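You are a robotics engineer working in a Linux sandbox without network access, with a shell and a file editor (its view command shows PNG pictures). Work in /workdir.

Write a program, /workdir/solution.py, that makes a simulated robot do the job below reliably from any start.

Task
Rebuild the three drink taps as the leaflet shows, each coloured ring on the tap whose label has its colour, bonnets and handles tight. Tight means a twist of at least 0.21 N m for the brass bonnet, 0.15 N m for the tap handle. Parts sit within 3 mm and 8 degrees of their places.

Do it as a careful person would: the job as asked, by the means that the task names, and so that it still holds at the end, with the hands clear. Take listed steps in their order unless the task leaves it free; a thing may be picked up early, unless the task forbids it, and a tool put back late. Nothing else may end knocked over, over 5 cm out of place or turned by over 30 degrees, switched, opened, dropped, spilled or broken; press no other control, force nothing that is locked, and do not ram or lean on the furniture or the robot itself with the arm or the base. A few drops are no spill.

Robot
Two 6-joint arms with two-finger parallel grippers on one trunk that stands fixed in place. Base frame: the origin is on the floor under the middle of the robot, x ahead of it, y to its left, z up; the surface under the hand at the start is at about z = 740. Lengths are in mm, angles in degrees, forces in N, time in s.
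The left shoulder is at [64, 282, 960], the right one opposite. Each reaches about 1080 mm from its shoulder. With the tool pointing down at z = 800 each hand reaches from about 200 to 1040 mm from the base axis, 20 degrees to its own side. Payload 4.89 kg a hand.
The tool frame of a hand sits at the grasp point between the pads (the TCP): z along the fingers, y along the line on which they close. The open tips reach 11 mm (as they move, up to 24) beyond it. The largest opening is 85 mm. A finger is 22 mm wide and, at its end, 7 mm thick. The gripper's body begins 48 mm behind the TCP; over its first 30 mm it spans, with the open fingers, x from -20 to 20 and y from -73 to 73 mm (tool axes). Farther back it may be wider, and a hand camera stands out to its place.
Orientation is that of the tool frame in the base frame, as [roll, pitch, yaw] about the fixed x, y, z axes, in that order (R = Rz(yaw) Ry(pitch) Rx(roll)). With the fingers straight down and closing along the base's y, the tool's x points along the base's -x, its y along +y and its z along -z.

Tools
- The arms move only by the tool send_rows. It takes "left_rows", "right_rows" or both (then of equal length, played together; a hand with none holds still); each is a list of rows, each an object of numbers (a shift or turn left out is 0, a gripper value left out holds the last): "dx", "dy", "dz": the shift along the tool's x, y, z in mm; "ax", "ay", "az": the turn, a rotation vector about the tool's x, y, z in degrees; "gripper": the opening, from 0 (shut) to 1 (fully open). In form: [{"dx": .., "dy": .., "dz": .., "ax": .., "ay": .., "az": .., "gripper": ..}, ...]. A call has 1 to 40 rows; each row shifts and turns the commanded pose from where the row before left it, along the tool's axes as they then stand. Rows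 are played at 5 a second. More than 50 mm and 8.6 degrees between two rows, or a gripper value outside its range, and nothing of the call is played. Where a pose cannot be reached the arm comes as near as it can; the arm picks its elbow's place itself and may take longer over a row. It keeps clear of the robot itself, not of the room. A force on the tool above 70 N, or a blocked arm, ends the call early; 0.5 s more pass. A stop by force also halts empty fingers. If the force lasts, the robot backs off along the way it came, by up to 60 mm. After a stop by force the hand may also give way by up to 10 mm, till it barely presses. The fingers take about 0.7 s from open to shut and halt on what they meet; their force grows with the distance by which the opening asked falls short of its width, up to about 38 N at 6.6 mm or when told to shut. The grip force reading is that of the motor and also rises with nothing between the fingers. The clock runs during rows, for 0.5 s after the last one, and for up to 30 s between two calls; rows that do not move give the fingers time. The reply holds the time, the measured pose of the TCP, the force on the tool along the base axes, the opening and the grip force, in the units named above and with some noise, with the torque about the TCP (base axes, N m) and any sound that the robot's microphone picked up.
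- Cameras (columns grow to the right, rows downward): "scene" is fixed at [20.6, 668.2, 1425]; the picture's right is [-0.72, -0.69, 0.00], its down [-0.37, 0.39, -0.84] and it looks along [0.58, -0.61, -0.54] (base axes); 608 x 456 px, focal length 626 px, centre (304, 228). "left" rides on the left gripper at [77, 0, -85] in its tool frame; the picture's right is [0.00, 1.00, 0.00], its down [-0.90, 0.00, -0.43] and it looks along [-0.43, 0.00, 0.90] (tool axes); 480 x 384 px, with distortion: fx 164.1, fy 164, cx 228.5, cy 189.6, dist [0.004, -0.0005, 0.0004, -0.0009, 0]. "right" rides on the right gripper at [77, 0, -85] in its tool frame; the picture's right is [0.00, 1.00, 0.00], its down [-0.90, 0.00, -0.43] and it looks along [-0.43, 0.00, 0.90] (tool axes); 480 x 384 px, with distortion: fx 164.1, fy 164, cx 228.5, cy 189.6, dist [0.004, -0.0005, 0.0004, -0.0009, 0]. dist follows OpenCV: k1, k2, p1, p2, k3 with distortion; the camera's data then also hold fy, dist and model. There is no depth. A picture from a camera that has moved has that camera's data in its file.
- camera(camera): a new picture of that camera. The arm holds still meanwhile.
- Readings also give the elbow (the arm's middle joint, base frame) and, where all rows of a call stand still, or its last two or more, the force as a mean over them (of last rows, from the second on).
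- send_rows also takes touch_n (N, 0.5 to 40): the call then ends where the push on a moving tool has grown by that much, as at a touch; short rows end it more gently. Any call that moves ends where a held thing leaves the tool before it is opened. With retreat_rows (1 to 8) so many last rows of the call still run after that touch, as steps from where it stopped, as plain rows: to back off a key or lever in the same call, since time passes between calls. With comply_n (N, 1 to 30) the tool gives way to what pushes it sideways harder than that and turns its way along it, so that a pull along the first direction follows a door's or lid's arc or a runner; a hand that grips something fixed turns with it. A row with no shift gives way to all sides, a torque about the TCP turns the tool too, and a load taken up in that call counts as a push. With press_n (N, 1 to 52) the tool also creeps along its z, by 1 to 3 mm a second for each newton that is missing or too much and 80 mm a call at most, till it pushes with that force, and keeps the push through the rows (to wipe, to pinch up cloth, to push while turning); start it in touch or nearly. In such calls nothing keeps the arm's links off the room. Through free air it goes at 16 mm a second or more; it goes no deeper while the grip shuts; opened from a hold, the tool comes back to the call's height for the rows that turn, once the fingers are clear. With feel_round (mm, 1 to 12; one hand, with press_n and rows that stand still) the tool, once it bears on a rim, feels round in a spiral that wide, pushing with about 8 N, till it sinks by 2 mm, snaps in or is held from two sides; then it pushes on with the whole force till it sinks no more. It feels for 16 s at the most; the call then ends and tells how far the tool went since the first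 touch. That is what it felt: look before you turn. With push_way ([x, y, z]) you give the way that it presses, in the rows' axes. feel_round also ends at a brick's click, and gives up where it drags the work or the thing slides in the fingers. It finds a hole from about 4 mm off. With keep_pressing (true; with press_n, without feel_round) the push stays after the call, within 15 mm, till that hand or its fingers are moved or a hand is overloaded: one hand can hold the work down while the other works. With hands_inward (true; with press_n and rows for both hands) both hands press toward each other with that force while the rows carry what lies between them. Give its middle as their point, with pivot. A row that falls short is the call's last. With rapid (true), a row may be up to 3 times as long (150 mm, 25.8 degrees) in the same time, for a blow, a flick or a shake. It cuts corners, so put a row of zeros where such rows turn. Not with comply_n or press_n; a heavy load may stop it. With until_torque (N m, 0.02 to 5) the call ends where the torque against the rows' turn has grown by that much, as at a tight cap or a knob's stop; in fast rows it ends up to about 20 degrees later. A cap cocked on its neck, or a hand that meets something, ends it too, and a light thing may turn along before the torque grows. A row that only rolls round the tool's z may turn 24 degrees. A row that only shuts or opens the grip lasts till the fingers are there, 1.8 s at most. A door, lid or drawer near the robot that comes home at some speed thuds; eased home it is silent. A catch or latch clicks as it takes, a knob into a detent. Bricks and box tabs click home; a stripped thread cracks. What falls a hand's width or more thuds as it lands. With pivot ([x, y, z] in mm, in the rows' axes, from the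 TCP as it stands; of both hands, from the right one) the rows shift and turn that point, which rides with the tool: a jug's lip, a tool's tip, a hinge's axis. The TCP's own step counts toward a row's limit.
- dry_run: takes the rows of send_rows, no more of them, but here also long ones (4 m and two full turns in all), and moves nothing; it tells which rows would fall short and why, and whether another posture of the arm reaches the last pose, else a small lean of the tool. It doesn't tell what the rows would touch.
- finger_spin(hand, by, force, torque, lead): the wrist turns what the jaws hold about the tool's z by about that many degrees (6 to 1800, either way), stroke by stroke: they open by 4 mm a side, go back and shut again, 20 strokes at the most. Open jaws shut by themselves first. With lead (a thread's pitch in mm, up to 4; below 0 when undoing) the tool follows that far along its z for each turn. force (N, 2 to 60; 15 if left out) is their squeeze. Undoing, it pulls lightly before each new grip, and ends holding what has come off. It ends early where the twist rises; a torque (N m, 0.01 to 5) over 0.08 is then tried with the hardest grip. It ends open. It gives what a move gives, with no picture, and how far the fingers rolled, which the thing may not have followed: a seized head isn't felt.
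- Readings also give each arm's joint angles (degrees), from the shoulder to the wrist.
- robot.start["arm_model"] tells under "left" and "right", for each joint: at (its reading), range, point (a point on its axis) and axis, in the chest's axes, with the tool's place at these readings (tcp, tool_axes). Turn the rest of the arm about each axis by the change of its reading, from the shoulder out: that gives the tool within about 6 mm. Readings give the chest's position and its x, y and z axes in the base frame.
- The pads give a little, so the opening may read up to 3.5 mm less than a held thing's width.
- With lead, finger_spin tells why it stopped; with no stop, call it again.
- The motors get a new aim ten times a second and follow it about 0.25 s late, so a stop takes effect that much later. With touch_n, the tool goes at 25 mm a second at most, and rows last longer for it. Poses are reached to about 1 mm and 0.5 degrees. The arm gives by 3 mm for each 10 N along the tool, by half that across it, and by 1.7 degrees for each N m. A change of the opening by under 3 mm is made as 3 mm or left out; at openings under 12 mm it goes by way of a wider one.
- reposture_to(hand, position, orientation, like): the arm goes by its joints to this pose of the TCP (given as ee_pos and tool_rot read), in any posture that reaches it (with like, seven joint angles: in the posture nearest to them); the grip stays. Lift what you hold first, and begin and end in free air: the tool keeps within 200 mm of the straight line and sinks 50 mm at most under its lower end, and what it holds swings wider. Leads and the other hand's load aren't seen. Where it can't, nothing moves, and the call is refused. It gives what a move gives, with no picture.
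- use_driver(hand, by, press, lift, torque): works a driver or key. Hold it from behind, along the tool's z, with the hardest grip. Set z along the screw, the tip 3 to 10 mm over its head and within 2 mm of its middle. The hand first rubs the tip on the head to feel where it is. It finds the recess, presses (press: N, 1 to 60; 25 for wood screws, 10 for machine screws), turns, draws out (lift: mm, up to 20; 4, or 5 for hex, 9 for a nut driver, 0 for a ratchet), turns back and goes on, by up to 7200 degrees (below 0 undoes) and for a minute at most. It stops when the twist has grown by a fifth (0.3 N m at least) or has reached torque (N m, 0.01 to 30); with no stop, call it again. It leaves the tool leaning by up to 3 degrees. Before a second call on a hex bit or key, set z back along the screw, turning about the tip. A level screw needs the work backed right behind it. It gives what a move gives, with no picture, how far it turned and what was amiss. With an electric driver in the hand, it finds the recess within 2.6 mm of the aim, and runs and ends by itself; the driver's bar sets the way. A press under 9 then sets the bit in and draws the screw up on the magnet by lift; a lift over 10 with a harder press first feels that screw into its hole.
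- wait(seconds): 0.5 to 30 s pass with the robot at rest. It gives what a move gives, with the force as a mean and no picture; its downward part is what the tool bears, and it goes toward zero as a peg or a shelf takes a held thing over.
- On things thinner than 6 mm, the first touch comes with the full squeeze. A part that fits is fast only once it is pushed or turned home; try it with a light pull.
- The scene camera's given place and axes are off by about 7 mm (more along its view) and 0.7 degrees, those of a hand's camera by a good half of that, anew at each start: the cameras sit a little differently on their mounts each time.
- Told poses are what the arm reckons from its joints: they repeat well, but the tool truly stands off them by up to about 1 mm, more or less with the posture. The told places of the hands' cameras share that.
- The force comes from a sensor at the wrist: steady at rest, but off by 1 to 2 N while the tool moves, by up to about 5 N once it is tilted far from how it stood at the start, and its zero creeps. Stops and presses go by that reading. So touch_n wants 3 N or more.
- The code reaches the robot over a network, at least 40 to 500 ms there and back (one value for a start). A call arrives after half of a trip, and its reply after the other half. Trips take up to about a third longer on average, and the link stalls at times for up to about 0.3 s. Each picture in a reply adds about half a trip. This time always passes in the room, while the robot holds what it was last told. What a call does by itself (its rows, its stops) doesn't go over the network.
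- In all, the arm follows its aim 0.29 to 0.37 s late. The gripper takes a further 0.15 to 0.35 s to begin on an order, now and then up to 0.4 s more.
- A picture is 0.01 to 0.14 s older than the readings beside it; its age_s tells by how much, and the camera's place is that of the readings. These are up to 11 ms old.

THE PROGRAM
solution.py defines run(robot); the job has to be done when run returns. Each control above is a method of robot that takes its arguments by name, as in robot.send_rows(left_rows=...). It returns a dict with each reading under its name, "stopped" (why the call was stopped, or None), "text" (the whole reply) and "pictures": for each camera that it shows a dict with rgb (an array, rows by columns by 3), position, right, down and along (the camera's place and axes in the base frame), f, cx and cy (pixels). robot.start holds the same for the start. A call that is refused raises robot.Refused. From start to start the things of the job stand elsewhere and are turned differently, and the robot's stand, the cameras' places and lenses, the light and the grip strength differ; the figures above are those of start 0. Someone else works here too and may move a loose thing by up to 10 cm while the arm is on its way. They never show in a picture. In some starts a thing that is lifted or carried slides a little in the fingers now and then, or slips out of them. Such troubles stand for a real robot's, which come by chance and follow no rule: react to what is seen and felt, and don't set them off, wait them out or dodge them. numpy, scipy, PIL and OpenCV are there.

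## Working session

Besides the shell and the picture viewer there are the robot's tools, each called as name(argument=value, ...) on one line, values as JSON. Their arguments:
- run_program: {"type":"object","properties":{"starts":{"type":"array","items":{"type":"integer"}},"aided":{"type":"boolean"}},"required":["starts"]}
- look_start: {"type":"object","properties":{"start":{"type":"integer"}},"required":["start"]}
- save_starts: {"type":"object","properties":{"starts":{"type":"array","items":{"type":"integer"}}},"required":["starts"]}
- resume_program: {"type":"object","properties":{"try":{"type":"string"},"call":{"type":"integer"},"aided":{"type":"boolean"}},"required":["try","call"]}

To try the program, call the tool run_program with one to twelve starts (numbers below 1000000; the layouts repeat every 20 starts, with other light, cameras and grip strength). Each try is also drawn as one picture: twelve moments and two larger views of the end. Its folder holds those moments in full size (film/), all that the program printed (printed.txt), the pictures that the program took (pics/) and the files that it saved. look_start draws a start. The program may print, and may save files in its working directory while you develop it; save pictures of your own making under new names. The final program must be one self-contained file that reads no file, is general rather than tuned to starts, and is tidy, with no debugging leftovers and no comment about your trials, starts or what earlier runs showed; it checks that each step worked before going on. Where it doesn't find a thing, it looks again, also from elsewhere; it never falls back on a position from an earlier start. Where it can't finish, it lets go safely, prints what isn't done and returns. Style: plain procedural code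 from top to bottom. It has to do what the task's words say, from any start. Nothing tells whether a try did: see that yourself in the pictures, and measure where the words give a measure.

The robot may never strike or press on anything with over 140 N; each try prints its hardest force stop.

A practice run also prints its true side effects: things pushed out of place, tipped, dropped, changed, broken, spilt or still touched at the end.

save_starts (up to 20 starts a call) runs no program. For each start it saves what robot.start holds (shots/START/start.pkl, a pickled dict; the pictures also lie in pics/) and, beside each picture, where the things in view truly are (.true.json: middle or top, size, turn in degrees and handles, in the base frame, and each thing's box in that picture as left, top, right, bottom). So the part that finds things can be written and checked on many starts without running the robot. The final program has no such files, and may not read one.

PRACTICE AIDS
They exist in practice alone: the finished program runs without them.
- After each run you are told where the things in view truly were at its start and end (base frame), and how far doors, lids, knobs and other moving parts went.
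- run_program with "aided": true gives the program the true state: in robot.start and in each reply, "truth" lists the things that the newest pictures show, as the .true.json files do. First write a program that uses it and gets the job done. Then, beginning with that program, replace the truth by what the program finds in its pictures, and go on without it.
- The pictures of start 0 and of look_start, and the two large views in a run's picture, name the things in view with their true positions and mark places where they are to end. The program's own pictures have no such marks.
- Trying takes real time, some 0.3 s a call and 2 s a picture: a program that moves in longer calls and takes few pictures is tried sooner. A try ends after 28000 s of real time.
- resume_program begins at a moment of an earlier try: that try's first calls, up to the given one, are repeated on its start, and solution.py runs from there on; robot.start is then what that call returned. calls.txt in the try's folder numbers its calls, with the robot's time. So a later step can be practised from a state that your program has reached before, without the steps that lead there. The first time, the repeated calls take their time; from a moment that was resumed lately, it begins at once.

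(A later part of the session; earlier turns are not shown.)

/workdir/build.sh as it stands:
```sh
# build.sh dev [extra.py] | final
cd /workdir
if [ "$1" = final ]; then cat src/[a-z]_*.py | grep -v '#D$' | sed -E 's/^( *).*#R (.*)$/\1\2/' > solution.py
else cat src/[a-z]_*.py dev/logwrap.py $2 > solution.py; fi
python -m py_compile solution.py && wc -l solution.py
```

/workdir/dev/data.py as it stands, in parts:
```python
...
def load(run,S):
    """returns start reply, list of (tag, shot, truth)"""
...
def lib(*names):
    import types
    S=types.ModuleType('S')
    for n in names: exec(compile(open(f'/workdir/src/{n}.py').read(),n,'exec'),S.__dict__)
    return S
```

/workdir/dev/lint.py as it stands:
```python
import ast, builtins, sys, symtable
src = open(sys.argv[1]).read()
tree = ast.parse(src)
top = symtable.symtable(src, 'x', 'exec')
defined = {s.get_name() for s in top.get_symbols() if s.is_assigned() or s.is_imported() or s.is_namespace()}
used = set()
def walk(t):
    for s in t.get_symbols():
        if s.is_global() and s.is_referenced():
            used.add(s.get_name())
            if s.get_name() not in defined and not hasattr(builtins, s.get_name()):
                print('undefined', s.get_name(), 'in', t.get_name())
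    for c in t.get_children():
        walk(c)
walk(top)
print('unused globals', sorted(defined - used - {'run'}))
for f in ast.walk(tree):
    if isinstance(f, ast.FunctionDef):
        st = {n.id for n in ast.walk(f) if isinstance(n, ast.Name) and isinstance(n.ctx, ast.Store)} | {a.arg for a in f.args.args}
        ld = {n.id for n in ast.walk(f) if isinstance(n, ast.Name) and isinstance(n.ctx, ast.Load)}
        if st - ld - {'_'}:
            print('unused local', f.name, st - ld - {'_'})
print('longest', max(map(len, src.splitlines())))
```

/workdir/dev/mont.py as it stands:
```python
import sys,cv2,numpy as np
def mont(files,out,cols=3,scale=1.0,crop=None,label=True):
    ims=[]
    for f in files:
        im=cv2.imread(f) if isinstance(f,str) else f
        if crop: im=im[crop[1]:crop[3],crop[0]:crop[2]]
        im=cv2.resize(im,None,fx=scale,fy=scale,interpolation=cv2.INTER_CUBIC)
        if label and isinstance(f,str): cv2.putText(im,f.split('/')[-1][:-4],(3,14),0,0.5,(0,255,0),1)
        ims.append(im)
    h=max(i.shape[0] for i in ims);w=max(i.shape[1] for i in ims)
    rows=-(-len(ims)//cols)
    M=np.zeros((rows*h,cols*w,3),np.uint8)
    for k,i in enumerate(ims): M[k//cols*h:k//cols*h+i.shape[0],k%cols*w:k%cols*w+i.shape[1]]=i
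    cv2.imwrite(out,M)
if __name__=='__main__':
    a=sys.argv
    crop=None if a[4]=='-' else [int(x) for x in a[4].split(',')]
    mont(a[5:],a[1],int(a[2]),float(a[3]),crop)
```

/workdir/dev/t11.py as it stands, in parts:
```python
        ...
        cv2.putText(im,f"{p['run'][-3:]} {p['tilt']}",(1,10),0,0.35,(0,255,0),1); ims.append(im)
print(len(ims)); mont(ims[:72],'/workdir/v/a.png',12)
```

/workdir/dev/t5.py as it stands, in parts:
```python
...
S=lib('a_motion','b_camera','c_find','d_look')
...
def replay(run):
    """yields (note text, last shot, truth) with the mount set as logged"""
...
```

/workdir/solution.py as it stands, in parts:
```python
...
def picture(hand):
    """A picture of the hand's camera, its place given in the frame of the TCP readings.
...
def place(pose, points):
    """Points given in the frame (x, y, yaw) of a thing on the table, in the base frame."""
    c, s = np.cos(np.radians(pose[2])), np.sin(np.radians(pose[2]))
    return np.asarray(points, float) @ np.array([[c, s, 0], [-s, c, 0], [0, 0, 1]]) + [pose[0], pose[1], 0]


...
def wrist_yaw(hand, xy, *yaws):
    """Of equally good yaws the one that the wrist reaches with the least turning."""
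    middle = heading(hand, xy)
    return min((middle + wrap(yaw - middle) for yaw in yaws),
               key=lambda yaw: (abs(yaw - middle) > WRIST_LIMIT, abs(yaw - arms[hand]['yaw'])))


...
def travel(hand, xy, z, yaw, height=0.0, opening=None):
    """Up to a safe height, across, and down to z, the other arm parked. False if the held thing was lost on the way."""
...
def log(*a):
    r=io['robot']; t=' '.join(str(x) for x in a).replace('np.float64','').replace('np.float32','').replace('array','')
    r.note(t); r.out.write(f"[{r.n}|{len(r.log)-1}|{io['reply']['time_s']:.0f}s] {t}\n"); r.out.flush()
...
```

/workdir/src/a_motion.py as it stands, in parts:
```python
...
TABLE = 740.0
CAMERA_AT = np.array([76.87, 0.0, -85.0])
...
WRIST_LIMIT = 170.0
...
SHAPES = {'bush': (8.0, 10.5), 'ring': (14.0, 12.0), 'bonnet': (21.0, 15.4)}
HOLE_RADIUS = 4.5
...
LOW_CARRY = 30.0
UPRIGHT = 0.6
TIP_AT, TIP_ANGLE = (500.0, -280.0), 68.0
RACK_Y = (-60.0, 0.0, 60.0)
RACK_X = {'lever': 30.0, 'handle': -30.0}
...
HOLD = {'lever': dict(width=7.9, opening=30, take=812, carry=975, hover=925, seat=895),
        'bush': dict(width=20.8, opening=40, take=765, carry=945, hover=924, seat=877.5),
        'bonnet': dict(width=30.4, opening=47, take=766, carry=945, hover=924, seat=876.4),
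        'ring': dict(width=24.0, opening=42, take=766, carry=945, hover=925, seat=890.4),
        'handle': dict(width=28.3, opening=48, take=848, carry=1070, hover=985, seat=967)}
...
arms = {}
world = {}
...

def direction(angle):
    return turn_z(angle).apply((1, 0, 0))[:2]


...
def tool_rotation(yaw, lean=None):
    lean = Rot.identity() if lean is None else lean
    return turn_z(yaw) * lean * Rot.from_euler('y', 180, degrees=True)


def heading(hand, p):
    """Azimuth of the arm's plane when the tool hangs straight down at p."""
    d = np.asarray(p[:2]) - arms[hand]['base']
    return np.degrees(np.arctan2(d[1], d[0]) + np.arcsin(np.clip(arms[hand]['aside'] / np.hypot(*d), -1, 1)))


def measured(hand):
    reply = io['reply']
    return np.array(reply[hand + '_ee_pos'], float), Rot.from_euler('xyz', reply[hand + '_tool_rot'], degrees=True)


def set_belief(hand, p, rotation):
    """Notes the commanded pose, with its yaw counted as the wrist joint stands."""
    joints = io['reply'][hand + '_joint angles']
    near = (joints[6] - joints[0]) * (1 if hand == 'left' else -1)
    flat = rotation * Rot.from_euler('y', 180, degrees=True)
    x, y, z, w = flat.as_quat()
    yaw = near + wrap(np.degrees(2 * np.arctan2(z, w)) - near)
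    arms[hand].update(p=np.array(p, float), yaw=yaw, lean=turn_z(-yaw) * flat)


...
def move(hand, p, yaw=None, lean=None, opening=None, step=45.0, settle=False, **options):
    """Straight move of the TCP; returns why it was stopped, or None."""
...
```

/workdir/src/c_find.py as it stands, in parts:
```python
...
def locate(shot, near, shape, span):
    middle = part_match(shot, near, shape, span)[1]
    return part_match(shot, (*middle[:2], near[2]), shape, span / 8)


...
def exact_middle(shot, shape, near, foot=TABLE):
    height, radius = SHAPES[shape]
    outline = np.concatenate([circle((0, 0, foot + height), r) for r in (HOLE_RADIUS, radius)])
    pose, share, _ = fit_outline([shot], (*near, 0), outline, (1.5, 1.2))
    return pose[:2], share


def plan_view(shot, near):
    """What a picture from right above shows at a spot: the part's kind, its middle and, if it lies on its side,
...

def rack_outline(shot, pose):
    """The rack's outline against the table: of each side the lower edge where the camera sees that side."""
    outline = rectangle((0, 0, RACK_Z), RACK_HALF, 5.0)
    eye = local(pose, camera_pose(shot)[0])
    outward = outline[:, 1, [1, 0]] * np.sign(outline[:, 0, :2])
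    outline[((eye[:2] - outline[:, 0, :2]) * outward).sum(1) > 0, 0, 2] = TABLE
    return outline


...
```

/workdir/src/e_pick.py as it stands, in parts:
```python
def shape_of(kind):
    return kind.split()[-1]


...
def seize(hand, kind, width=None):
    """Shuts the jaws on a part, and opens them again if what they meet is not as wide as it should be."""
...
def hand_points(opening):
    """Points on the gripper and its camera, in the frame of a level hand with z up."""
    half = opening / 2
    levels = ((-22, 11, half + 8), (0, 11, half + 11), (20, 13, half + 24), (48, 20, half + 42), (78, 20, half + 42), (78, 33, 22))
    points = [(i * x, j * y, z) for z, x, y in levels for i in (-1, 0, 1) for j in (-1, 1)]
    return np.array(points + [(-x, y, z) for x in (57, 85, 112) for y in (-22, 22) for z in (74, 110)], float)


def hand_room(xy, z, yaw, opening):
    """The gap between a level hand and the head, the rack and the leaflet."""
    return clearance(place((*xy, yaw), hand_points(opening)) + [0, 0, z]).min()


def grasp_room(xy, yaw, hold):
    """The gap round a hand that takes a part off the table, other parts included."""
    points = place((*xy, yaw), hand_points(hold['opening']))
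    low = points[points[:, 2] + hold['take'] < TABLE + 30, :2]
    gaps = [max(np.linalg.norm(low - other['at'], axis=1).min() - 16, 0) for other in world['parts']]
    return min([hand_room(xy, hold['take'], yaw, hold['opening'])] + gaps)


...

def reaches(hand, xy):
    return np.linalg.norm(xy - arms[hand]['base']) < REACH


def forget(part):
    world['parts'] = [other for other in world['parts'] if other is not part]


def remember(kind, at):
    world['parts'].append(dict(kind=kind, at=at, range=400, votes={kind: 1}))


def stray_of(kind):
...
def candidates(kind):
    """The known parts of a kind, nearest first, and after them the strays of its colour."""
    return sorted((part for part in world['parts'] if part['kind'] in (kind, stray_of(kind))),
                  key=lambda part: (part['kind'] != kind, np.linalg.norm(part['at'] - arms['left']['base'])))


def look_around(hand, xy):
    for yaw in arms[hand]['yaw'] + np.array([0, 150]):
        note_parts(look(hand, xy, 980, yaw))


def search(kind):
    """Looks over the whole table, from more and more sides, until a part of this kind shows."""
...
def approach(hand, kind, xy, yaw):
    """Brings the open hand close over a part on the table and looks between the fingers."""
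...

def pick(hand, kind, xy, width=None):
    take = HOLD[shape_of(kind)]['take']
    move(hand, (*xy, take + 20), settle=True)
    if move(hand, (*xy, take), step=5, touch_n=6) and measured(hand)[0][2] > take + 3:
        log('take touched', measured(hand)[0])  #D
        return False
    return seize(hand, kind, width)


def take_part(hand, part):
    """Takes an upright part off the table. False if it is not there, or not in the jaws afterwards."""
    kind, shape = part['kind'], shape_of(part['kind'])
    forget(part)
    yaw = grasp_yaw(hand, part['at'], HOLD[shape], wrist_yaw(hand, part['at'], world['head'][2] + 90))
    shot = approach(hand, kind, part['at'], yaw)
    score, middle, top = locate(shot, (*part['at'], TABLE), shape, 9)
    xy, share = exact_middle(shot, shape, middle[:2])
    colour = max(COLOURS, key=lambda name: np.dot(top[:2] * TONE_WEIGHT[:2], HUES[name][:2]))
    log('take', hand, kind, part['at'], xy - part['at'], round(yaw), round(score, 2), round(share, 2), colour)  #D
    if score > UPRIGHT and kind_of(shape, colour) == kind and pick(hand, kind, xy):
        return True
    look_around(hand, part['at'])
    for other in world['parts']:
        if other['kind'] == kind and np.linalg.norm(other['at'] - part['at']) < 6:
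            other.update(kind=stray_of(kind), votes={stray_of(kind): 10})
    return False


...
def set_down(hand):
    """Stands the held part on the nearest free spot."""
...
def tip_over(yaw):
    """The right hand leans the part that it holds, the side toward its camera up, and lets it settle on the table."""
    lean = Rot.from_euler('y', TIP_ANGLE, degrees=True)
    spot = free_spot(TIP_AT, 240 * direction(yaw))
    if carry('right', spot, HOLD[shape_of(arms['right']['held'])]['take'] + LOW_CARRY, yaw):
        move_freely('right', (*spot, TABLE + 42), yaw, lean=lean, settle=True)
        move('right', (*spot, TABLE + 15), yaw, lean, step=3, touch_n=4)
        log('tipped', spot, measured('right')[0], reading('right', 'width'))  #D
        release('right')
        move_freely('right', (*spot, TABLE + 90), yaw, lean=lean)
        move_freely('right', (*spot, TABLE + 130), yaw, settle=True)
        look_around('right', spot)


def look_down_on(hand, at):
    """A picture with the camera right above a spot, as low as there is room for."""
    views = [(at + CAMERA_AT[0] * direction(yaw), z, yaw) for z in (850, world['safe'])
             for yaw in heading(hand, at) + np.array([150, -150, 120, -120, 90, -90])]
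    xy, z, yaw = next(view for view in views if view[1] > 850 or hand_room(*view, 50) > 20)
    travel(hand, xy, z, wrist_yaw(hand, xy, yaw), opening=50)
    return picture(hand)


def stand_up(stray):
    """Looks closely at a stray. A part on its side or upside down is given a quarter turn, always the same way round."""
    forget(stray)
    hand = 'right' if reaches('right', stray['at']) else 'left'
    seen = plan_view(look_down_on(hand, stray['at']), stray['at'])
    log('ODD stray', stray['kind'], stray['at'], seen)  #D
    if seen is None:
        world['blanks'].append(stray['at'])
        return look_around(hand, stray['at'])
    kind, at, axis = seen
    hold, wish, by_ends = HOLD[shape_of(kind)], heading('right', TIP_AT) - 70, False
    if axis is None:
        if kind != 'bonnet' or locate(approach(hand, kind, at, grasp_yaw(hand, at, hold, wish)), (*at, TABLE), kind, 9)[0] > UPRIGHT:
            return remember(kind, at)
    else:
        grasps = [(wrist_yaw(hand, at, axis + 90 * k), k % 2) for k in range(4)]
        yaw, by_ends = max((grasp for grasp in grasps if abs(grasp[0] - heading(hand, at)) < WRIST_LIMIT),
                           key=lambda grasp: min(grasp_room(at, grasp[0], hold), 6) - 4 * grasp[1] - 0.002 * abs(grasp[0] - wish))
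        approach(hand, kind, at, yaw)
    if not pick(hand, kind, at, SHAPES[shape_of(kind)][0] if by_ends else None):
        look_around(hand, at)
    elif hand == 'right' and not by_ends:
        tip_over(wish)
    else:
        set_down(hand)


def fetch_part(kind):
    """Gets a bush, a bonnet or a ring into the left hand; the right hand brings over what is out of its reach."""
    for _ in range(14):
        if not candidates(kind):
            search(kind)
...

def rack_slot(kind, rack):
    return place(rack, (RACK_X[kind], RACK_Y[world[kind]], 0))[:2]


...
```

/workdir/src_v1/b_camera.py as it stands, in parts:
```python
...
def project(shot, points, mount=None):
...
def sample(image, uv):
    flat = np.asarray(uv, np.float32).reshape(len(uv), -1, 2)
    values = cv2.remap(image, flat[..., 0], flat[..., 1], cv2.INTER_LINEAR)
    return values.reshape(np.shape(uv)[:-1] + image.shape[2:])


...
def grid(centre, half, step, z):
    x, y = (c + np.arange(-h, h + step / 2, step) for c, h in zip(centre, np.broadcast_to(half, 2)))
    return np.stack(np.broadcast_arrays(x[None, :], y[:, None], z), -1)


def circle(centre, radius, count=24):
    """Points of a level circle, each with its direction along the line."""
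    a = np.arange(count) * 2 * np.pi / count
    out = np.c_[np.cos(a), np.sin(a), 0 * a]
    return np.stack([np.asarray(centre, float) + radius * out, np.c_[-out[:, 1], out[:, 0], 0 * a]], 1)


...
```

```bash
cd /workdir && for s in 131 124 135 130; do echo "# $s"; cat runs/029_start$s/printed.txt | tail -3; grep -E "SET|ODD|LOST|tipped|no view|plan|travel|SOUND" runs/029_start$s/log.txt | cut -c1-170; done
```

```text
# 131
[107|122|167s] tipped [ 490. -265.] [ 490.2 -265.   759.3] 20.8
[115|131|179s] SET bush [485.0, -250.0, 750.0] 90 [('white stray', ([ 485., -250.]))]
[118|135|183s] plan white 21.2 1.98
[118|136|183s] ODD stray white stray [ 485. -250.] ('bush', ([ 484.83, -250.2 ]), (-67.88429101565004))
[129|150|203s] tipped [ 490. -265.] [ 489.9 -265.   759.1] 20.8
[137|159|215s] SET bush [488.0, -255.0, 744.0] 180 [('bush', ([ 488., -255.]))]
[176|212|283s] tipped [ 435. -295.] [ 434.4 -294.3  761.8] 23.1
[184|221|295s] SET red ring [428.0, -288.0, 751.0] 90 [('red stray', ([ 428., -290.]))]
[187|225|299s] plan red 24.5 1.4
[187|226|299s] ODD stray red stray [ 427.5 -290. ] ('red ring', ([ 427.71, -289.  ]), (-64.91667610963778))
[198|240|319s] tipped [ 435. -295.] [ 435.6 -295.2  759.2] 24.1
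[206|249|331s] SET red ring [431.0, -283.0, 754.0] 158 [('red ring', ([ 432., -286.]))]
[256|316|426s] tipped [ 545. -220.] [ 544.6 -219.4  761. ] 22.8
[264|325|438s] SET blue ring [648.0, -146.0, 747.0] 0 []
[314|392|531s] tipped [ 375. -320.] [ 374.8 -320.   760.1] 23.7
[322|401|543s] SET yellow ring [580.0, 10.0, 747.0] 0 []
# 124
[108|123|158s] tipped [ 455. -280.] [ 455.5 -280.   759.2] 20.9
[116|132|169s] SET bush [449.0, -258.0, 744.0] 0 [('bush', ([ 449., -258.]))]
[166|199|260s] tipped [ 410. -310.] [ 409.9 -309.9  761.1] 23.6
[174|208|270s] SET red ring [403.0, -300.0, 751.0] 90 [('red stray', ([ 402., -300.]))]
[177|212|274s] plan red 24.2 1.46
[177|213|274s] ODD stray red stray [ 402.5 -300. ] ('red ring', ([ 402.15, -300.19]), (-69.9682404383053))
[188|227|292s] tipped [ 410. -310.] [ 410.2 -309.8  759.2] 23.9
[196|236|303s] SET red ring [405.0, -297.0, 755.0] 158 [('red ring', ([ 407., -299.]))]
[249|306|397s] tipped [ 570. -205.] [ 569.9 -204.4  761. ] 23.2
[257|315|408s] SET blue ring [639.0, -165.0, 747.0] 0 []
[296|368|476s] tipped [ 345. -280.] [ 345.3 -280.2  760.5] 23.6
[304|377|487s] SET yellow ring [701.0, -167.0, 747.0] 0 []
# 135
[93|103|144s] no view
[106|121|173s] tipped [ 510. -250.] [ 510.3 -250.1  759.4] 20.1
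[114|130|185s] SET bush [499.0, -221.0, 744.0] 0 [('bush', ([ 499., -220.]))]
[164|197|285s] tipped [ 400. -315.] [ 400.5 -315.1  760.2] 23.6
[172|206|297s] SET red ring [401.0, -305.0, 751.0] 90 [('red stray', ([ 400., -305.]))]
[175|210|301s] plan red 24.4 1.44
[175|211|301s] ODD stray red stray [ 400. -305.] ('red ring', ([ 399.89, -305.49]), (-66.76435364722504))
[186|225|322s] tipped [ 400. -315.] [ 399.7 -315.1  759.1] 23.6
[194|234|334s] SET red ring [396.0, -304.0, 747.0] 180 [('red ring', ([ 396., -303.]))]
[233|287|407s] tipped [ 565. -210.] [ 564.7 -209.7  760.5] 23.9
[241|296|419s] SET blue ring [562.0, -200.0, 751.0] 90 [('blue stray', ([ 562., -198.]))]
[244|300|423s] plan blue 25.2 1.47
[244|301|423s] ODD stray blue stray [ 562.5 -197.5] ('blue ring', ([ 561.62, -199.99]), (-66.62344158421631))
[255|315|443s] tipped [ 565. -210.] [ 564.8 -210.   759.2] 23.9
[263|324|455s] SET blue ring [556.0, -200.0, 747.0] 180 [('blue ring', ([ 556., -200.]))]
[313|391|553s] tipped [ 340. -335.] [ 340.  -335.   760.9] 22.8
[321|400|565s] SET yellow ring [334.0, -327.0, 751.0] 90 [('yellow stray', ([ 335., -330.]))]
[324|404|569s] plan yellow 24.8 1.39
[324|405|569s] ODD stray yellow stray [ 335. -330.] ('yellow ring', ([ 332.62, -327.47]), (-69.11659084158495))
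[335|419|589s] tipped [ 330. -285.] [ 330.3 -284.6  759.3] 23.6
[343|428|601s] SET yellow ring [325.0, -272.0, 754.0] 158 [('yellow ring', ([ 328., -277.]))]
# 130
[77|82|105s] no view
[77|83|105s] no view
[85|94|122s] no view
[85|95|122s] no view
[98|113|150s] tipped [ 475. -275.] [ 475.5 -275.1  762.4] 20.4
[106|122|160s] SET bush [478.0, -256.0, 750.0] 90 [('white stray', ([ 480., -255.]))]
[109|126|164s] plan white 21.0 2.1
[109|127|164s] ODD stray white stray [ 480. -255.] ('bush', ([ 477.91, -255.94]), (-58.79477509499371))
[120|141|183s] tipped [ 475. -275.] [ 475.1 -274.9  759.8] 20.9
[128|150|194s] SET bush [471.0, -266.0, 744.0] 180 [('bush', ([ 471., -266.]))]
[178|217|287s] tipped [ 415. -300.] [ 414.7 -300.1  760.9] 23.3
[186|226|298s] SET red ring [414.0, -290.0, 751.0] 90 [('red stray', ([ 415., -290.]))]
[189|230|301s] plan red 24.0 1.45
[189|231|301s] ODD stray red stray [ 415. -290.] ('red ring', ([ 414.25, -290.56]), (-65.12158976378025))
[200|245|320s] tipped [ 415. -300.] [ 415.8 -299.7  759.4] 23.5
[208|254|331s] SET red ring [411.0, -287.0, 754.0] 158 [('red ring', ([ 412., -290.]))]
[247|307|397s] tipped [ 360. -330.] [ 359.6 -330.   760.3] 23.5
[255|316|408s] SET blue ring [602.0, -319.0, 747.0] 0 []
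[294|369|477s] tipped [ 595. -150.] [ 595.6 -149.6  763.5] 23.5
[302|378|488s] SET yellow ring [450.0, 80.0, 747.0] 0 []
```

```bash
cd /workdir/dev && cat > t13.py <<'EOF'
from t5 import *
out=[]
for run in sys.argv[2:]:
    for i,t,sh,T in replay(run):
        m=re.match(r'INSPECT (\w+) (bush|\w+ ring) (\d+) (-?\d+) (\[.*\]) (\d+)',t)
        if m:
            k=m.group(2); shape=k.split()[-1]; c=eval(m.group(5)); u=sh
            score,mid,_=S.locate(u,(*c[:2],740),shape,9)
            xy,share=S.exact_middle(u,shape,mid[:2])
            pts=S.grid(xy,16,0.25,740+S.SHAPES[shape][0])
            out.append(dict(run=run[-12:],i=i,kind=k,hand=m.group(1),z=int(m.group(3)),tilt=int(m.group(6)),share=share,score=score,patch=S.sample(sh['rgb'].astype(np.float32),S.project(u,pts)),
                            shot={a:b for a,b in sh.items()},mount=S.arms[sh['hand']]['mount'].copy(),xy=xy))
pickle.dump(out,open(sys.argv[1],'wb')); print(len(out))
ims=[]
for p in sorted(out,key=lambda p:(p['run'],p['kind'],p['hand'],p['tilt'])):
    if p['hand']=='right':
        im=np.clip(p['patch']*(190/np.percentile(p['patch'][32:96,32:96],98)),0,255).astype(np.uint8)[...,::-1].copy()
        cv2.putText(im,f"{p['run'][-3:]} {p['z']} {p['tilt']}",(1,10),0,0.35,(0,255,0),1); ims.append(im)
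mont(ims,'/workdir/v/a.png',12)
EOF
python t13.py /tmp/q.pkl ../runs/029_*
```

```text
169
```

View /workdir/v/a.png

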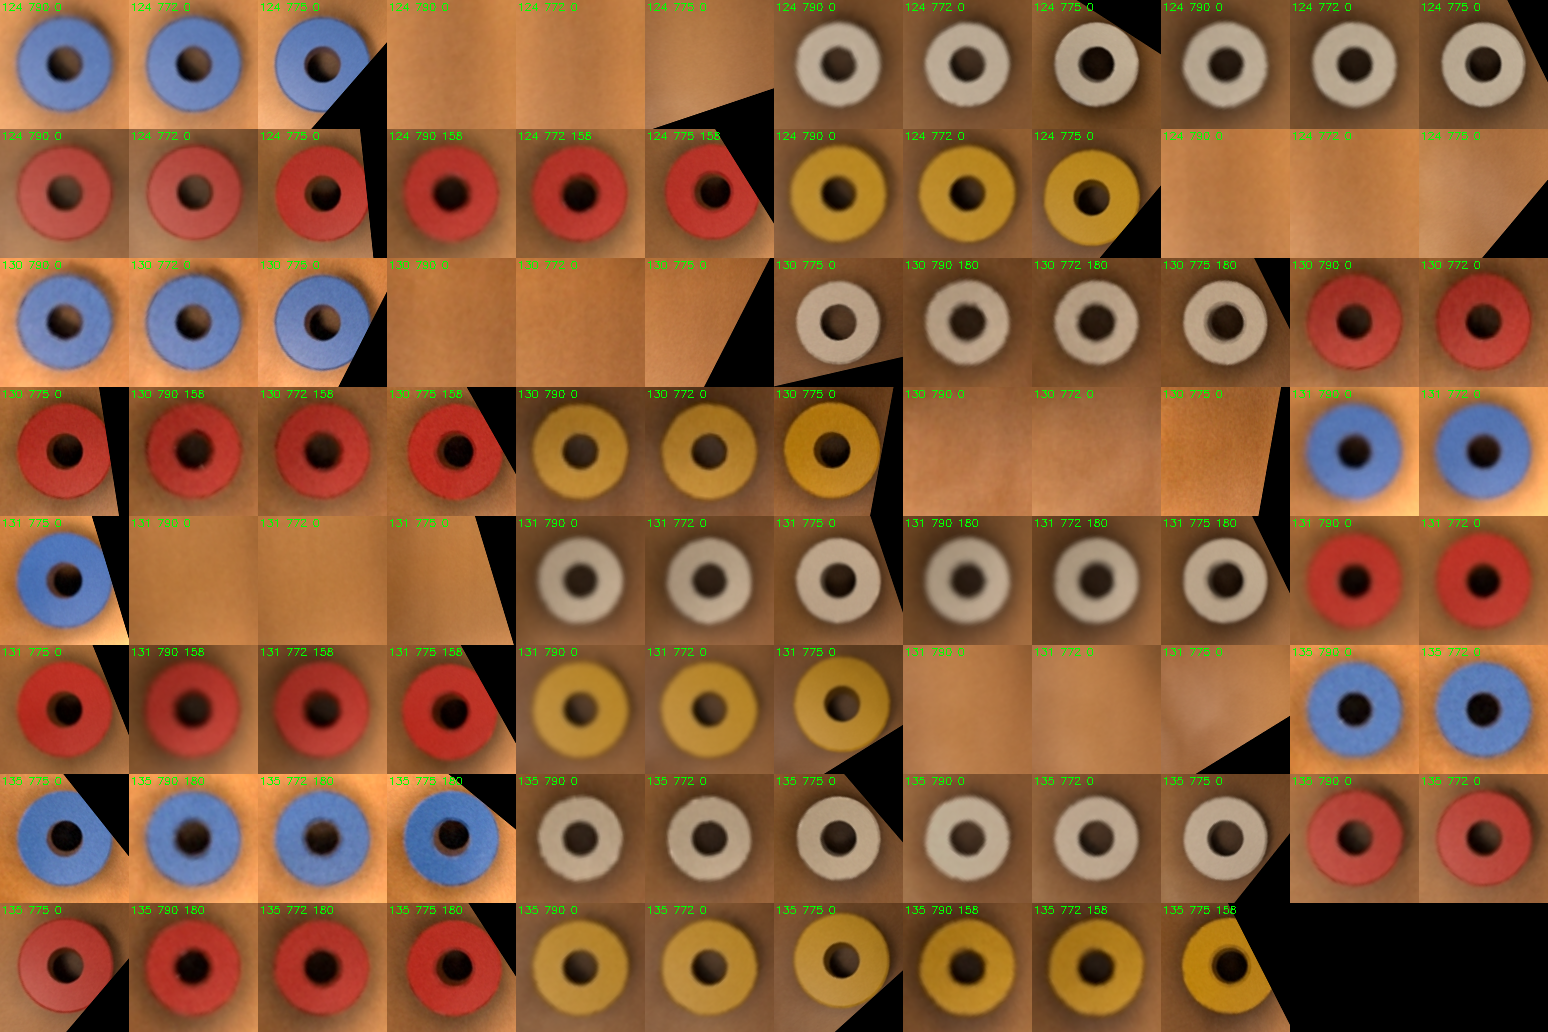

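```bash
cd /workdir/dev && cat > t14.py <<'EOF'
from data import *
np.set_printoptions(precision=2,suppress=True,linewidth=220)
P=[p for p in pickle.load(open('/tmp/q.pkl','rb')) if p['score']>0.4]
def polar(g,rs,angs):
    x=64+4*rs[:,None]*np.cos(np.radians(angs)); y=64+4*rs[:,None]*np.sin(np.radians(angs))
    return cv2.remap(g.astype(np.float32),x.astype(np.float32),y.astype(np.float32),cv2.INTER_LINEAR)
rs=np.arange(2,15.01,0.1); A=np.arange(0,360,10)
def metrics(p):
    g=p['patch']@np.array([.3,.59,.11]); pr=polar(g,rs,A)
    top=pr[(rs>=6.8)&(rs<=8)].mean(0); hole=pr[(rs>=2.8)&(rs<=3.4)].mean(0)
    n=((pr-hole)/np.maximum(top-hole,5)); m=np.median(n,1)
    sel=(rs>=3.2)&(rs<=7)
    cross=lambda v: np.interp(v,np.maximum.accumulate(m[sel]),rs[sel])
    return cross(0.2),cross(0.5),cross(0.8),cross(0.9), cross(0.9)-cross(0.5)-(cross(0.5)-cross(0.1)),(cross(0.9)-cross(0.5))/(cross(0.5)-cross(0.1))
for z in (790,772,775):
    for flip in (0,1):
        M=np.array([metrics(p) for p in P if p['z']==z and (p['tilt']>20)==flip])
        print(z,flip,len(M),'min',M.min(0),'med',np.median(M,0),'max',M.max(0))
EOF
python t14.py
```

```text
790 0 31 min [ 3.56  4.08  4.6   4.79 -0.07  0.88] med [3.91 4.37 4.78 4.99 0.03 1.04] max [4.22 4.51 4.93 5.18 0.19 1.25]
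790 1 16 min [ 3.75  4.37  5.08  5.36 -0.87  0.35] med [4.07 4.65 5.3  5.59 0.08 1.09] max [4.72 5.18 5.66 5.93 0.3  1.37]
772 0 30 min [ 3.61  4.13  4.56  4.75 -0.1   0.82] med [4.02 4.39 4.78 4.96 0.03 1.06] max [4.24 4.49 4.86 5.11 0.11 1.16]
772 1 16 min [ 3.83  4.31  5.07  5.33 -0.93  0.28] med [4.11 4.66 5.25 5.52 0.08 1.11] max [4.59 5.25 5.5  5.74 0.47 1.67]
775 0 30 min [ 3.54  4.16  4.4   4.52 -0.56  0.37] med [ 4.02  4.41  4.69  4.82 -0.09  0.85] max [4.33 4.51 5.46 5.88 0.58 1.7 ]
775 1 16 min [ 3.6   4.15  4.51  4.75 -0.22  0.7 ] med [4.   4.42 5.07 5.32 0.14 1.16] max [4.4  5.13 5.86 6.53 0.28 1.48]
```

```bash
cd /workdir/dev && cat > t15.py <<'EOF'
from data import *
np.set_printoptions(precision=2,suppress=True,linewidth=220)
S=lib('a_motion','b_camera','c_find')
P=[p for p in pickle.load(open('/tmp/q.pkl','rb')) if p['score']>0.4 and p['z']!=775]
def metrics(p):
    sh=p['shot']; S.arms[sh['hand']]=dict(mount=p['mount']); h,R=S.SHAPES[p['kind'].split()[-1]]
    def ring(r,im): return S.sample(im,S.project(sh,S.circle((*p['xy'],740+h),r,36)[:,0]))
    out=[]
    for im in (sh['rgb'].astype(np.float32),sh['smooth']):
        g=im.sum(2); top=ring(7.3,g); hole=ring(3,g)
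        for r in (4.9,5.1,5.3):
            out.append(np.median((top-ring(r,g))/(top-hole)))
    im=sh['rgb'].astype(np.float32); top=ring(R-3,im); far=ring(R+2,im); w=far-top
    for d in (0.5,0.8):
        out.append(np.median(((ring(R-d,im)-top)*w).sum(1)/(w*w).sum(1)))
    out.append(out[1]-0.5*out[6])
    return out
for z in (790,772):
    for flip in (0,1):
        M=np.array([metrics(p) for p in P if p['z']==z and (p['tilt']>20)==flip])
        print(z,flip,len(M),'\n  min',M.min(0),'\n  med',np.median(M,0),'\n  max',M.max(0))
from collections import defaultdict
D=defaultdict(list)
for p in P:
    if p['z']==790: D[p['run'],p['hand']].append(f"{p['kind'][:2]}{metrics(p)[1]:.2f}{'*' if p['tilt']>20 else ''}")
for k,v in D.items(): print(k,' '.join(v))
EOF
python t15.py
```

```text
790 0 31 
  min [ 0.07 -0.   -0.05  0.12  0.07  0.    0.16  0.01 -0.17] 
  med [ 0.13  0.06  0.02  0.18  0.1   0.06  0.32  0.18 -0.09] 
  max [ 0.21  0.13  0.07  0.25  0.17  0.1   0.5   0.33 -0.  ]
790 1 16 
  min [0.26 0.18 0.11 0.28 0.21 0.14 0.22 0.07 0.02] 
  med [0.38 0.29 0.19 0.38 0.3  0.22 0.32 0.2  0.12] 
  max [0.71 0.56 0.4  0.66 0.53 0.39 0.54 0.39 0.32]
772 0 30 
  min [ 0.04 -0.04 -0.04  0.09  0.02 -0.01  0.11 -0.03 -0.2 ] 
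  med [ 0.13  0.04  0.01  0.17  0.09  0.04  0.29  0.14 -0.1 ] 
  max [ 0.18  0.1   0.05  0.22  0.12  0.07  0.43  0.28 -0.01]
772 1 16 
  min [0.26 0.17 0.1  0.26 0.2  0.14 0.21 0.07 0.01] 
  med [0.35 0.27 0.18 0.36 0.27 0.19 0.31 0.16 0.12] 
  max [0.67 0.6  0.41 0.62 0.53 0.38 0.49 0.32 0.47]
('029_start124', 'right') bu0.05 bu0.05 re0.07 re0.22* bl0.06 ye0.04
('029_start124', 'left') bu0.10 bu0.10 re0.13 re0.49* bl0.10
('029_start130', 'left') bu0.10 bu0.28* re0.11 re0.41* ye0.11
('029_start130', 'right') bu0.18* re0.04 re0.29* bl0.05 ye0.03
('029_start131', 'right') bu0.11 bu0.19* re0.08 re0.32* bl0.10 ye0.10
('029_start131', 'left') bu0.10 bu0.18* re0.44* bl0.11 ye0.09
('029_start135', 'right') bu0.03 bu0.03 re0.05 re0.20* bl0.03 bl0.26* ye0.02 ye0.19*
('029_start135', 'left') bu-0.00 bu0.00 re0.02 re0.56* bl0.47* ye-0.00 ye0.33*
```

```bash
cd /workdir/dev && cat > t16.py <<'EOF'
from t5 import *
np.set_printoptions(precision=2,suppress=True,linewidth=220)
def dull(sh,shape,near):
    h,R=S.SHAPES[shape]
    score,mid,_=S.locate(sh,(*near,740),shape,6)
    xy,share=S.exact_middle(sh,shape,mid[:2])
    g=sh['rgb'].sum(2,dtype=np.float32)
    hole,edge,top=(S.sample(g,S.project(sh,S.circle((*xy,740+h),r,36)[:,0])) for r in (3,4.9,R-3))
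    return round(score,2),round(share,2),round(np.median((top-edge)/np.maximum(top-hole,1)),2)
ims=[]
for run in glob.glob('../runs/027_*'):
    n=9
    for i,t,sh,T in replay(run):
        if t.startswith('SET'): m=re.match(r'SET (.*) \d (\[.*\]) (\d+)',t); kind,c,tilt=m.group(1),eval(m.group(2)),int(m.group(3)); n=0
        if t=='camera':
            n+=1
            if n in (2,3) and 'kind' in dir():
                pv=S.plan_view(sh,np.array(c[:2])) if 0 else None
                print(run[-3:],kind,tilt,round(sh['tcp'][2]),dull(sh,kind.split()[-1],c[:2]))
                if kind=='bonnet': ims.append(S.sample(sh['rgb'],S.project(sh,S.grid(c[:2],24,0.25,761)))[...,::-1])
mont(ims,'/workdir/v/a.png',8)
EOF
python t16.py
```

```text
207 bonnet 90 850 (np.float64(0.11), np.float64(0.42), np.float32(-33.73))
207 bonnet 90 800 (np.float64(0.07), np.float64(0.31), np.float32(-7.67))
207 bonnet 180 850 (np.float64(0.83), np.float64(0.75), np.float32(0.99))
207 bonnet 180 800 (np.float64(0.81), np.float64(0.81), np.float32(0.95))
207 bonnet 90 850 (np.float64(0.19), np.float64(0.27), np.float32(-34.21))
207 bonnet 90 800 (np.float64(0.15), np.float64(0.31), np.float32(-46.12))
207 bonnet 0 850 (np.float64(0.76), np.float64(0.96), np.float32(0.16))
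207 bonnet 0 800 (np.float64(0.74), np.float64(1.0), np.float32(0.07))
207 yellow ring 90 850 (np.float64(-0.04), np.float64(0.12), np.float32(-32.96))
207 yellow ring 90 800 (np.float64(-0.17), np.float64(0.19), np.float32(-41.44))
207 yellow ring 158 850 (np.float64(0.87), np.float64(1.0), np.float32(0.33))
207 yellow ring 158 800 (np.float64(0.89), np.float64(0.98), np.float32(0.36))
207 blue ring 0 850 (np.float64(0.02), 0.0, np.float32(0.31))
207 blue ring 0 800 (np.float64(0.01), 0.0, np.float32(0.73))
207 blue ring 0 850 (np.float64(0.02), 0.0, np.float32(0.04))
207 blue ring 0 800 (np.float64(0.02), 0.0, np.float32(-0.3))
208 bonnet 90 850 (np.float64(0.04), np.float64(0.23), np.float32(-85.4))
208 bonnet 90 800 (np.float64(-0.02), np.float64(0.27), np.float32(0.49))
208 bonnet 180 850 (np.float64(0.65), np.float64(0.6), np.float32(0.62))
208 bonnet 180 800 (np.float64(0.54), np.float64(0.44), np.float32(-0.09))
208 bonnet 90 850 (np.float64(0.1), np.float64(0.19), np.float32(-36.91))
208 bonnet 90 800 (np.float64(0.03), np.float64(0.21), np.float32(-64.85))
208 bonnet 0 850 (np.float64(0.71), np.float64(1.0), np.float32(0.11))
208 bonnet 0 800 (np.float64(0.48), np.float64(0.98), np.float32(0.08))
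208 yellow ring 90 850 (np.float64(-0.03), np.float64(0.17), np.float32(-37.02))
208 yellow ring 90 800 (np.float64(-0.16), np.float64(0.17), np.float32(-82.37))
208 yellow ring 158 850 (np.float64(0.88), np.float64(0.96), np.float32(0.4))
208 yellow ring 158 800 (np.float64(0.84), np.float64(0.81), np.float32(0.41))
208 blue ring 90 850 (np.float64(-0.08), 0.0, np.float32(-32.6))
208 blue ring 90 800 (np.float64(-0.17), np.float64(0.17), np.float32(-43.8))
208 blue ring 180 850 (np.float64(0.71), np.float64(0.73), np.float32(0.58))
208 blue ring 180 800 (np.float64(0.87), np.float64(0.65), np.float32(0.6))
```

View /workdir/v/a.png

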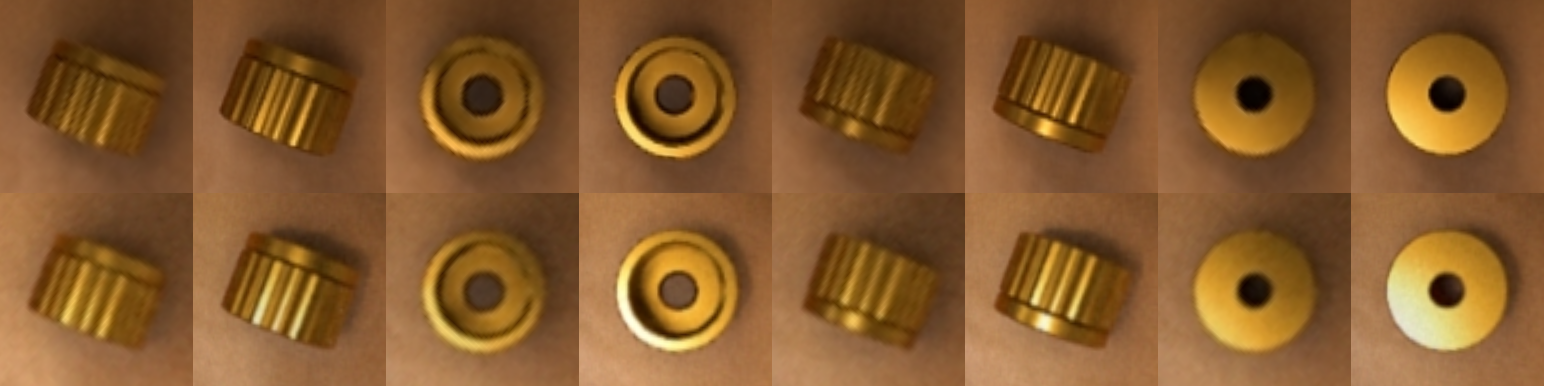

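```bash
cd /workdir && python - <<'EOF'
s=open('src/c_find.py').read()
s=s.replace('''def rack_outline(shot, pose):''','''def right_way_up(shot, shape, near):
    """Seen from right above, a part's upper face is plain up to its hole; its lower face is countersunk or hollow."""
    height, radius = SHAPES[shape]
    xy = exact_middle(shot, shape, locate(shot, (*near, TABLE), shape, 4)[1][:2])[0]
    light = shot['rgb'].sum(2, dtype=np.float32)
    hole, face, *between = (sample(light, project(shot, circle((*xy, TABLE + height), r, 36)[:, 0]))
                            for r in (3.0, 7.3, *np.arange(HOLE_RADIUS + 0.4, radius - 2.5, 0.6)))
    shade = np.median((face - between) / np.maximum(face - hole, 1), axis=1).max()
    log('shade', shape, round(shade, 2))  #D
    return shade < PLAIN_FACE


def rack_outline(shot, pose):''')
open('src/c_find.py','w').write(s)
s=open('src/a_motion.py').read()
s=s.replace("UPRIGHT = 0.6\nTIP_AT, TIP_ANGLE = (500.0, -280.0), 68.0\n","GOOD_MATCH, PLAIN_FACE = 0.6, 0.225\nTIP_AT, TIP_FROM, TIP_TO = (500.0, -280.0), -12.0, 68.0\n")
s=s.replace('''def direction(angle):''','''def turn_y(angle):
    return Rot.from_euler('y', angle, degrees=True)


def direction(angle):''')
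s=s.replace("lean * Rot.from_euler('y', 180, degrees=True)","lean * turn_y(180)").replace("rotation * Rot.from_euler('y', 180, degrees=True)","rotation * turn_y(180)")
s=s.replace("    x, y, z, w = flat.as_quat()\n","    z, w = flat.as_quat()[2:]\n")
open('src/a_motion.py','w').write(s)

s=open('src/e_pick.py').read()
a=s.index('def grasp_room'); b=s.index('def reaches')
s=s[:a]+'''def table_room(xy, z, yaw, opening):
    """The gap round a hand close over the table, loose parts included."""
    points = place((*xy, yaw), hand_points(opening))
    low = points[points[:, 2] + z < TABLE + 30, :2]
    gaps = [max(np.linalg.norm(low - other['at'], axis=1).min(initial=99) - 16, 0) for other in world['parts']]
    return min([hand_room(xy, z, yaw, opening)] + gaps)


def grasp_yaw(hand, xy, hold, wish):
    """The yaw nearest to the one wished for at which the hand has room round a part."""
    yaws = heading(hand, xy) + np.arange(-160, 161, 5)
    return max(yaws, key=lambda yaw: min(table_room(xy, hold['take'], yaw, hold['opening']), 15) - 0.01 * abs(yaw - wish))


'''+s[b:]
a=s.index('def pick('); b=s.index('def take_part')
s=s[:a]+'''def pick(hand, kind, xy, width=None, tilt=0.0):
    """Goes down round a part, the hand leaning by tilt, and grips it."""
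    sine = np.sin(np.radians(tilt))
    xy, take = xy + 21 * sine * direction(arms[hand]['yaw']), HOLD[shape_of(kind)]['take'] + 10 * abs(sine)
    move(hand, (*xy, take + 20), lean=turn_y(tilt), settle=True)
    if move(hand, (*xy, take), lean=turn_y(tilt), step=5, touch_n=6) and measured(hand)[0][2] > take + 3:
        log('take touched', measured(hand)[0])  #D
        return False
    return seize(hand, kind, width)


'''+s[b:]
s=s.replace("score > UPRIGHT and","score > GOOD_MATCH and")
s=s.replace("lean = Rot.from_euler('y', TIP_ANGLE, degrees=True)","lean = turn_y(TIP_TO)")
a=s.index('def look_down_on'); b=s.index('def rack_slot')
s=s[:a]+'''def look_down_on(hand, at):
    """A picture with the camera right above a spot, as low as there is room for."""
    views = [(at + CAMERA_AT[0] * direction(yaw), z, yaw) for z in (776, 795, 850, world['safe'])
             for yaw in heading(hand, at) + np.array([150, -150, 120, -120, 90, -90, 60, -60])]
    xy, z, yaw = next(view for view in views if view[1] > 850 or (reaches(hand, view[0]) and table_room(*view, 50) > 15))
    travel(hand, xy, z, wrist_yaw(hand, xy, yaw), opening=50)
    return picture(hand)


def stand_up(stray):
    """Looks closely at a part that may have fallen over, and returns it if it stands upright.

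    A part on its side or upside down is given a quarter turn instead, always the same way round."""
    forget(stray)
    hand = 'right' if reaches('right', stray['at']) else 'left'
    shot = look_down_on(hand, stray['at'])
    seen = plan_view(shot, stray['at'])
    log('ODD stray', stray['kind'], stray['at'], round(shot['tcp'][2]), seen)  #D
    if seen is None:
        world['blanks'].append(stray['at'])
        return look_around(hand, stray['at'])
    kind, at, axis = seen
    if axis is None and right_way_up(shot, shape_of(kind), at):
        return remember(kind, at)
    world['fallen'].add(kind)
    hold, wish = HOLD[shape_of(kind)], heading('right', TIP_AT) - 70
    if axis is None:
        yaw, by_ends = grasp_yaw(hand, at, hold, wish), False
    else:
        grasps = [(wrist_yaw(hand, at, axis + 90 * k), k % 2) for k in range(4)]
        yaw, by_ends = max((grasp for grasp in grasps if abs(grasp[0] - heading(hand, at)) < WRIST_LIMIT), key=lambda grasp: (
            min(table_room(at, hold['take'], grasp[0], hold['opening']), 6) - 4 * grasp[1] - 0.002 * abs(grasp[0] - wish)))
    tipping = hand == 'right' and not by_ends
    approach(hand, kind, at, yaw)
    if not pick(hand, kind, at, SHAPES[shape_of(kind)][0] if by_ends else None, TIP_FROM if tipping else 0.0):
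        look_around(hand, at)
    elif tipping:
        tip_over(wish)
    else:
        set_down(hand)


def fetch_part(kind):
    """Gets a bush, a bonnet or a ring into the left hand; the right hand brings over what is out of its reach."""
    for _ in range(16):
        if not candidates(kind):
            search(kind)
        part = candidates(kind)[0]
        if part['kind'] != kind or kind in world['fallen']:
            part = stand_up(part)
        if part is None or part['kind'] != kind:
            continue
        if reaches('left', part['at']):
            if take_part('left', part):
                return
        elif take_part('right', part):
            set_down('right')
    raise RuntimeError('the %s could not be picked up' % kind)


'''+s[b:]
s=s.replace('''votes={kind: 1}))
''','''votes={kind: 1}))
    return world['parts'][-1]
''')
open('src/e_pick.py','w').write(s)
EOF
sh build.sh final; python dev/lint.py solution.py
cd dev && cat > t16.py <<'EOF'
from t5 import *
L=[]; S.log=lambda *a: L.append(a)
for run in glob.glob('../runs/027_*'):
    n=9; kind=None
    for i,t,sh,T in replay(run):
        if t.startswith('SET'): m=re.match(r'SET (.*) \d (\[.*\]) (\d+)',t); kind,c,tilt=m.group(1),eval(m.group(2)),int(m.group(3)); n=0
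        if t=='camera':
            n+=1
            if n in (2,3) and kind:
                del L[:]; pv=S.plan_view(sh,np.array(c[:2]))
                if pv and pv[2] is None: S.right_way_up(sh,pv[0].split()[-1],pv[1])
                print(run[-3:],kind,tilt,round(sh['tcp'][2]),pv and pv[0],[tuple(map(str,l[1:])) for l in L])
res={}
for run in glob.glob('../runs/029_*'):
    for i,t,sh,T in replay(run):
        m=re.match(r'INSPECT (\w+) (bush|\w+ ring) (\d+) (-?\d+) (\[.*\]) (\d+)',t)
        if m and m.group(3)!='775':
            del L[:]; pv=S.plan_view(sh,np.array(eval(m.group(5))[:2]))
            if pv is None: res.setdefault('none',[]).append(i); continue
            if pv[0]!=m.group(2) or pv[2] is not None: print('BAD',run,i,t,pv,L); continue
            S.right_way_up(sh,pv[0].split()[-1],pv[1]); res.setdefault((m.group(3),int(m.group(6))>20),[]).append(round(float(L[-1][2]),2))
for k,v in res.items(): print(k,sorted(v))
EOF
python t16.py
```

```text
1097 solution.py
unused globals []
unused local take_part {'share'}
unused local lower_home {'stopped'}
unused local over_tap {'score'}
longest 143
207 bonnet 90 850 bonnet [('yellow', '31.2', '1.29')]
207 bonnet 90 800 bonnet [('yellow', '31.1', '1.26')]
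207 bonnet 180 850 bonnet [('yellow', '33.0', '1.01'), ('bonnet', '0.99')]
207 bonnet 180 800 bonnet [('yellow', '34.3', '1.04'), ('bonnet', '1.15')]
207 bonnet 90 850 bonnet [('yellow', '31.1', '1.29')]
207 bonnet 90 800 bonnet [('yellow', '31.0', '1.27')]
207 bonnet 0 850 bonnet [('yellow', '34.3', '1.05'), ('bonnet', '0.18')]
207 bonnet 0 800 bonnet [('yellow', '34.3', '1.03'), ('bonnet', '0.13')]
207 yellow ring 90 850 yellow ring [('yellow', '23.0', '1.29')]
207 yellow ring 90 800 yellow ring [('yellow', '23.5', '1.37')]
207 yellow ring 158 850 yellow ring [('yellow', '25.6', '1.05'), ('ring', '0.35')]
207 yellow ring 158 800 yellow ring [('yellow', '25.5', '1.05'), ('ring', '0.37')]
207 blue ring 0 850 None []
207 blue ring 0 800 None []
207 blue ring 0 850 None []
207 blue ring 0 800 None []
208 bonnet 90 850 bonnet [('yellow', '31.3', '1.32')]
208 bonnet 90 800 bonnet [('yellow', '31.4', '1.3')]
208 bonnet 180 850 bonnet [('yellow', '33.3', '1.03'), ('bonnet', '0.94')]
208 bonnet 180 800 bonnet [('yellow', '34.2', '1.05'), ('bonnet', '1.41')]
208 bonnet 90 850 bonnet [('yellow', '31.3', '1.33')]
208 bonnet 90 800 bonnet [('yellow', '31.5', '1.29')]
208 bonnet 0 850 bonnet [('yellow', '33.3', '1.02'), ('bonnet', '0.16')]
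208 bonnet 0 800 bonnet [('yellow', '34.5', '1.07'), ('bonnet', '0.16')]
208 yellow ring 90 850 yellow ring [('yellow', '22.9', '1.36')]
208 yellow ring 90 800 yellow ring [('yellow', '23.3', '1.43')]
208 yellow ring 158 850 yellow ring [('yellow', '25.1', '1.03'), ('ring', '0.4')]
208 yellow ring 158 800 yellow ring [('yellow', '24.0', '1.08'), ('ring', '0.41')]
208 blue ring 90 850 blue ring [('blue', '24.7', '1.44')]
208 blue ring 90 800 blue ring [('blue', '24.2', '1.42')]
208 blue ring 180 850 blue ring [('blue', '26.8', '1.02'), ('ring', '0.57')]
208 blue ring 180 800 blue ring [('blue', '26.5', '1.02'), ('ring', '0.61')]
BAD ../runs/029_start124 178 INSPECT left red ring 772 0 [431.0, -109.0, 747.0] 0 ('red ring', array([ 429.3, -108.4]), np.float64(-110.13427743165305)) [('plan', 'red', np.float64(26.6), np.float64(1.28))]
('790', False) [0.08, 0.08, 0.1, 0.1, 0.1, 0.1, 0.1, 0.11, 0.11, 0.11, 0.12, 0.12, 0.12, 0.12, 0.12, 0.13, 0.14, 0.15, 0.15, 0.16, 0.16, 0.17, 0.17, 0.17, 0.17, 0.18, 0.18, 0.18, 0.18, 0.2, 0.21]
('790', True) [0.26, 0.27, 0.27, 0.29, 0.29, 0.31, 0.33, 0.38, 0.38, 0.42, 0.47, 0.53, 0.54, 0.59, 0.6, 0.74]
('772', True) [0.27, 0.27, 0.28, 0.29, 0.29, 0.32, 0.32, 0.33, 0.39, 0.42, 0.45, 0.47, 0.54, 0.56, 0.56, 0.69]
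('772', False) [0.04, 0.04, 0.06, 0.07, 0.08, 0.09, 0.09, 0.09, 0.09, 0.1, 0.11, 0.11, 0.11, 0.12, 0.12, 0.13, 0.13, 0.13, 0.13, 0.13, 0.14, 0.15, 0.15, 0.15, 0.15, 0.15, 0.17, 0.17, 0.18]
none [319, 320, 322, 323, 329, 332, 332, 335, 342, 345, 381, 382, 384, 385, 395, 398, 405, 408, 418, 421]
```

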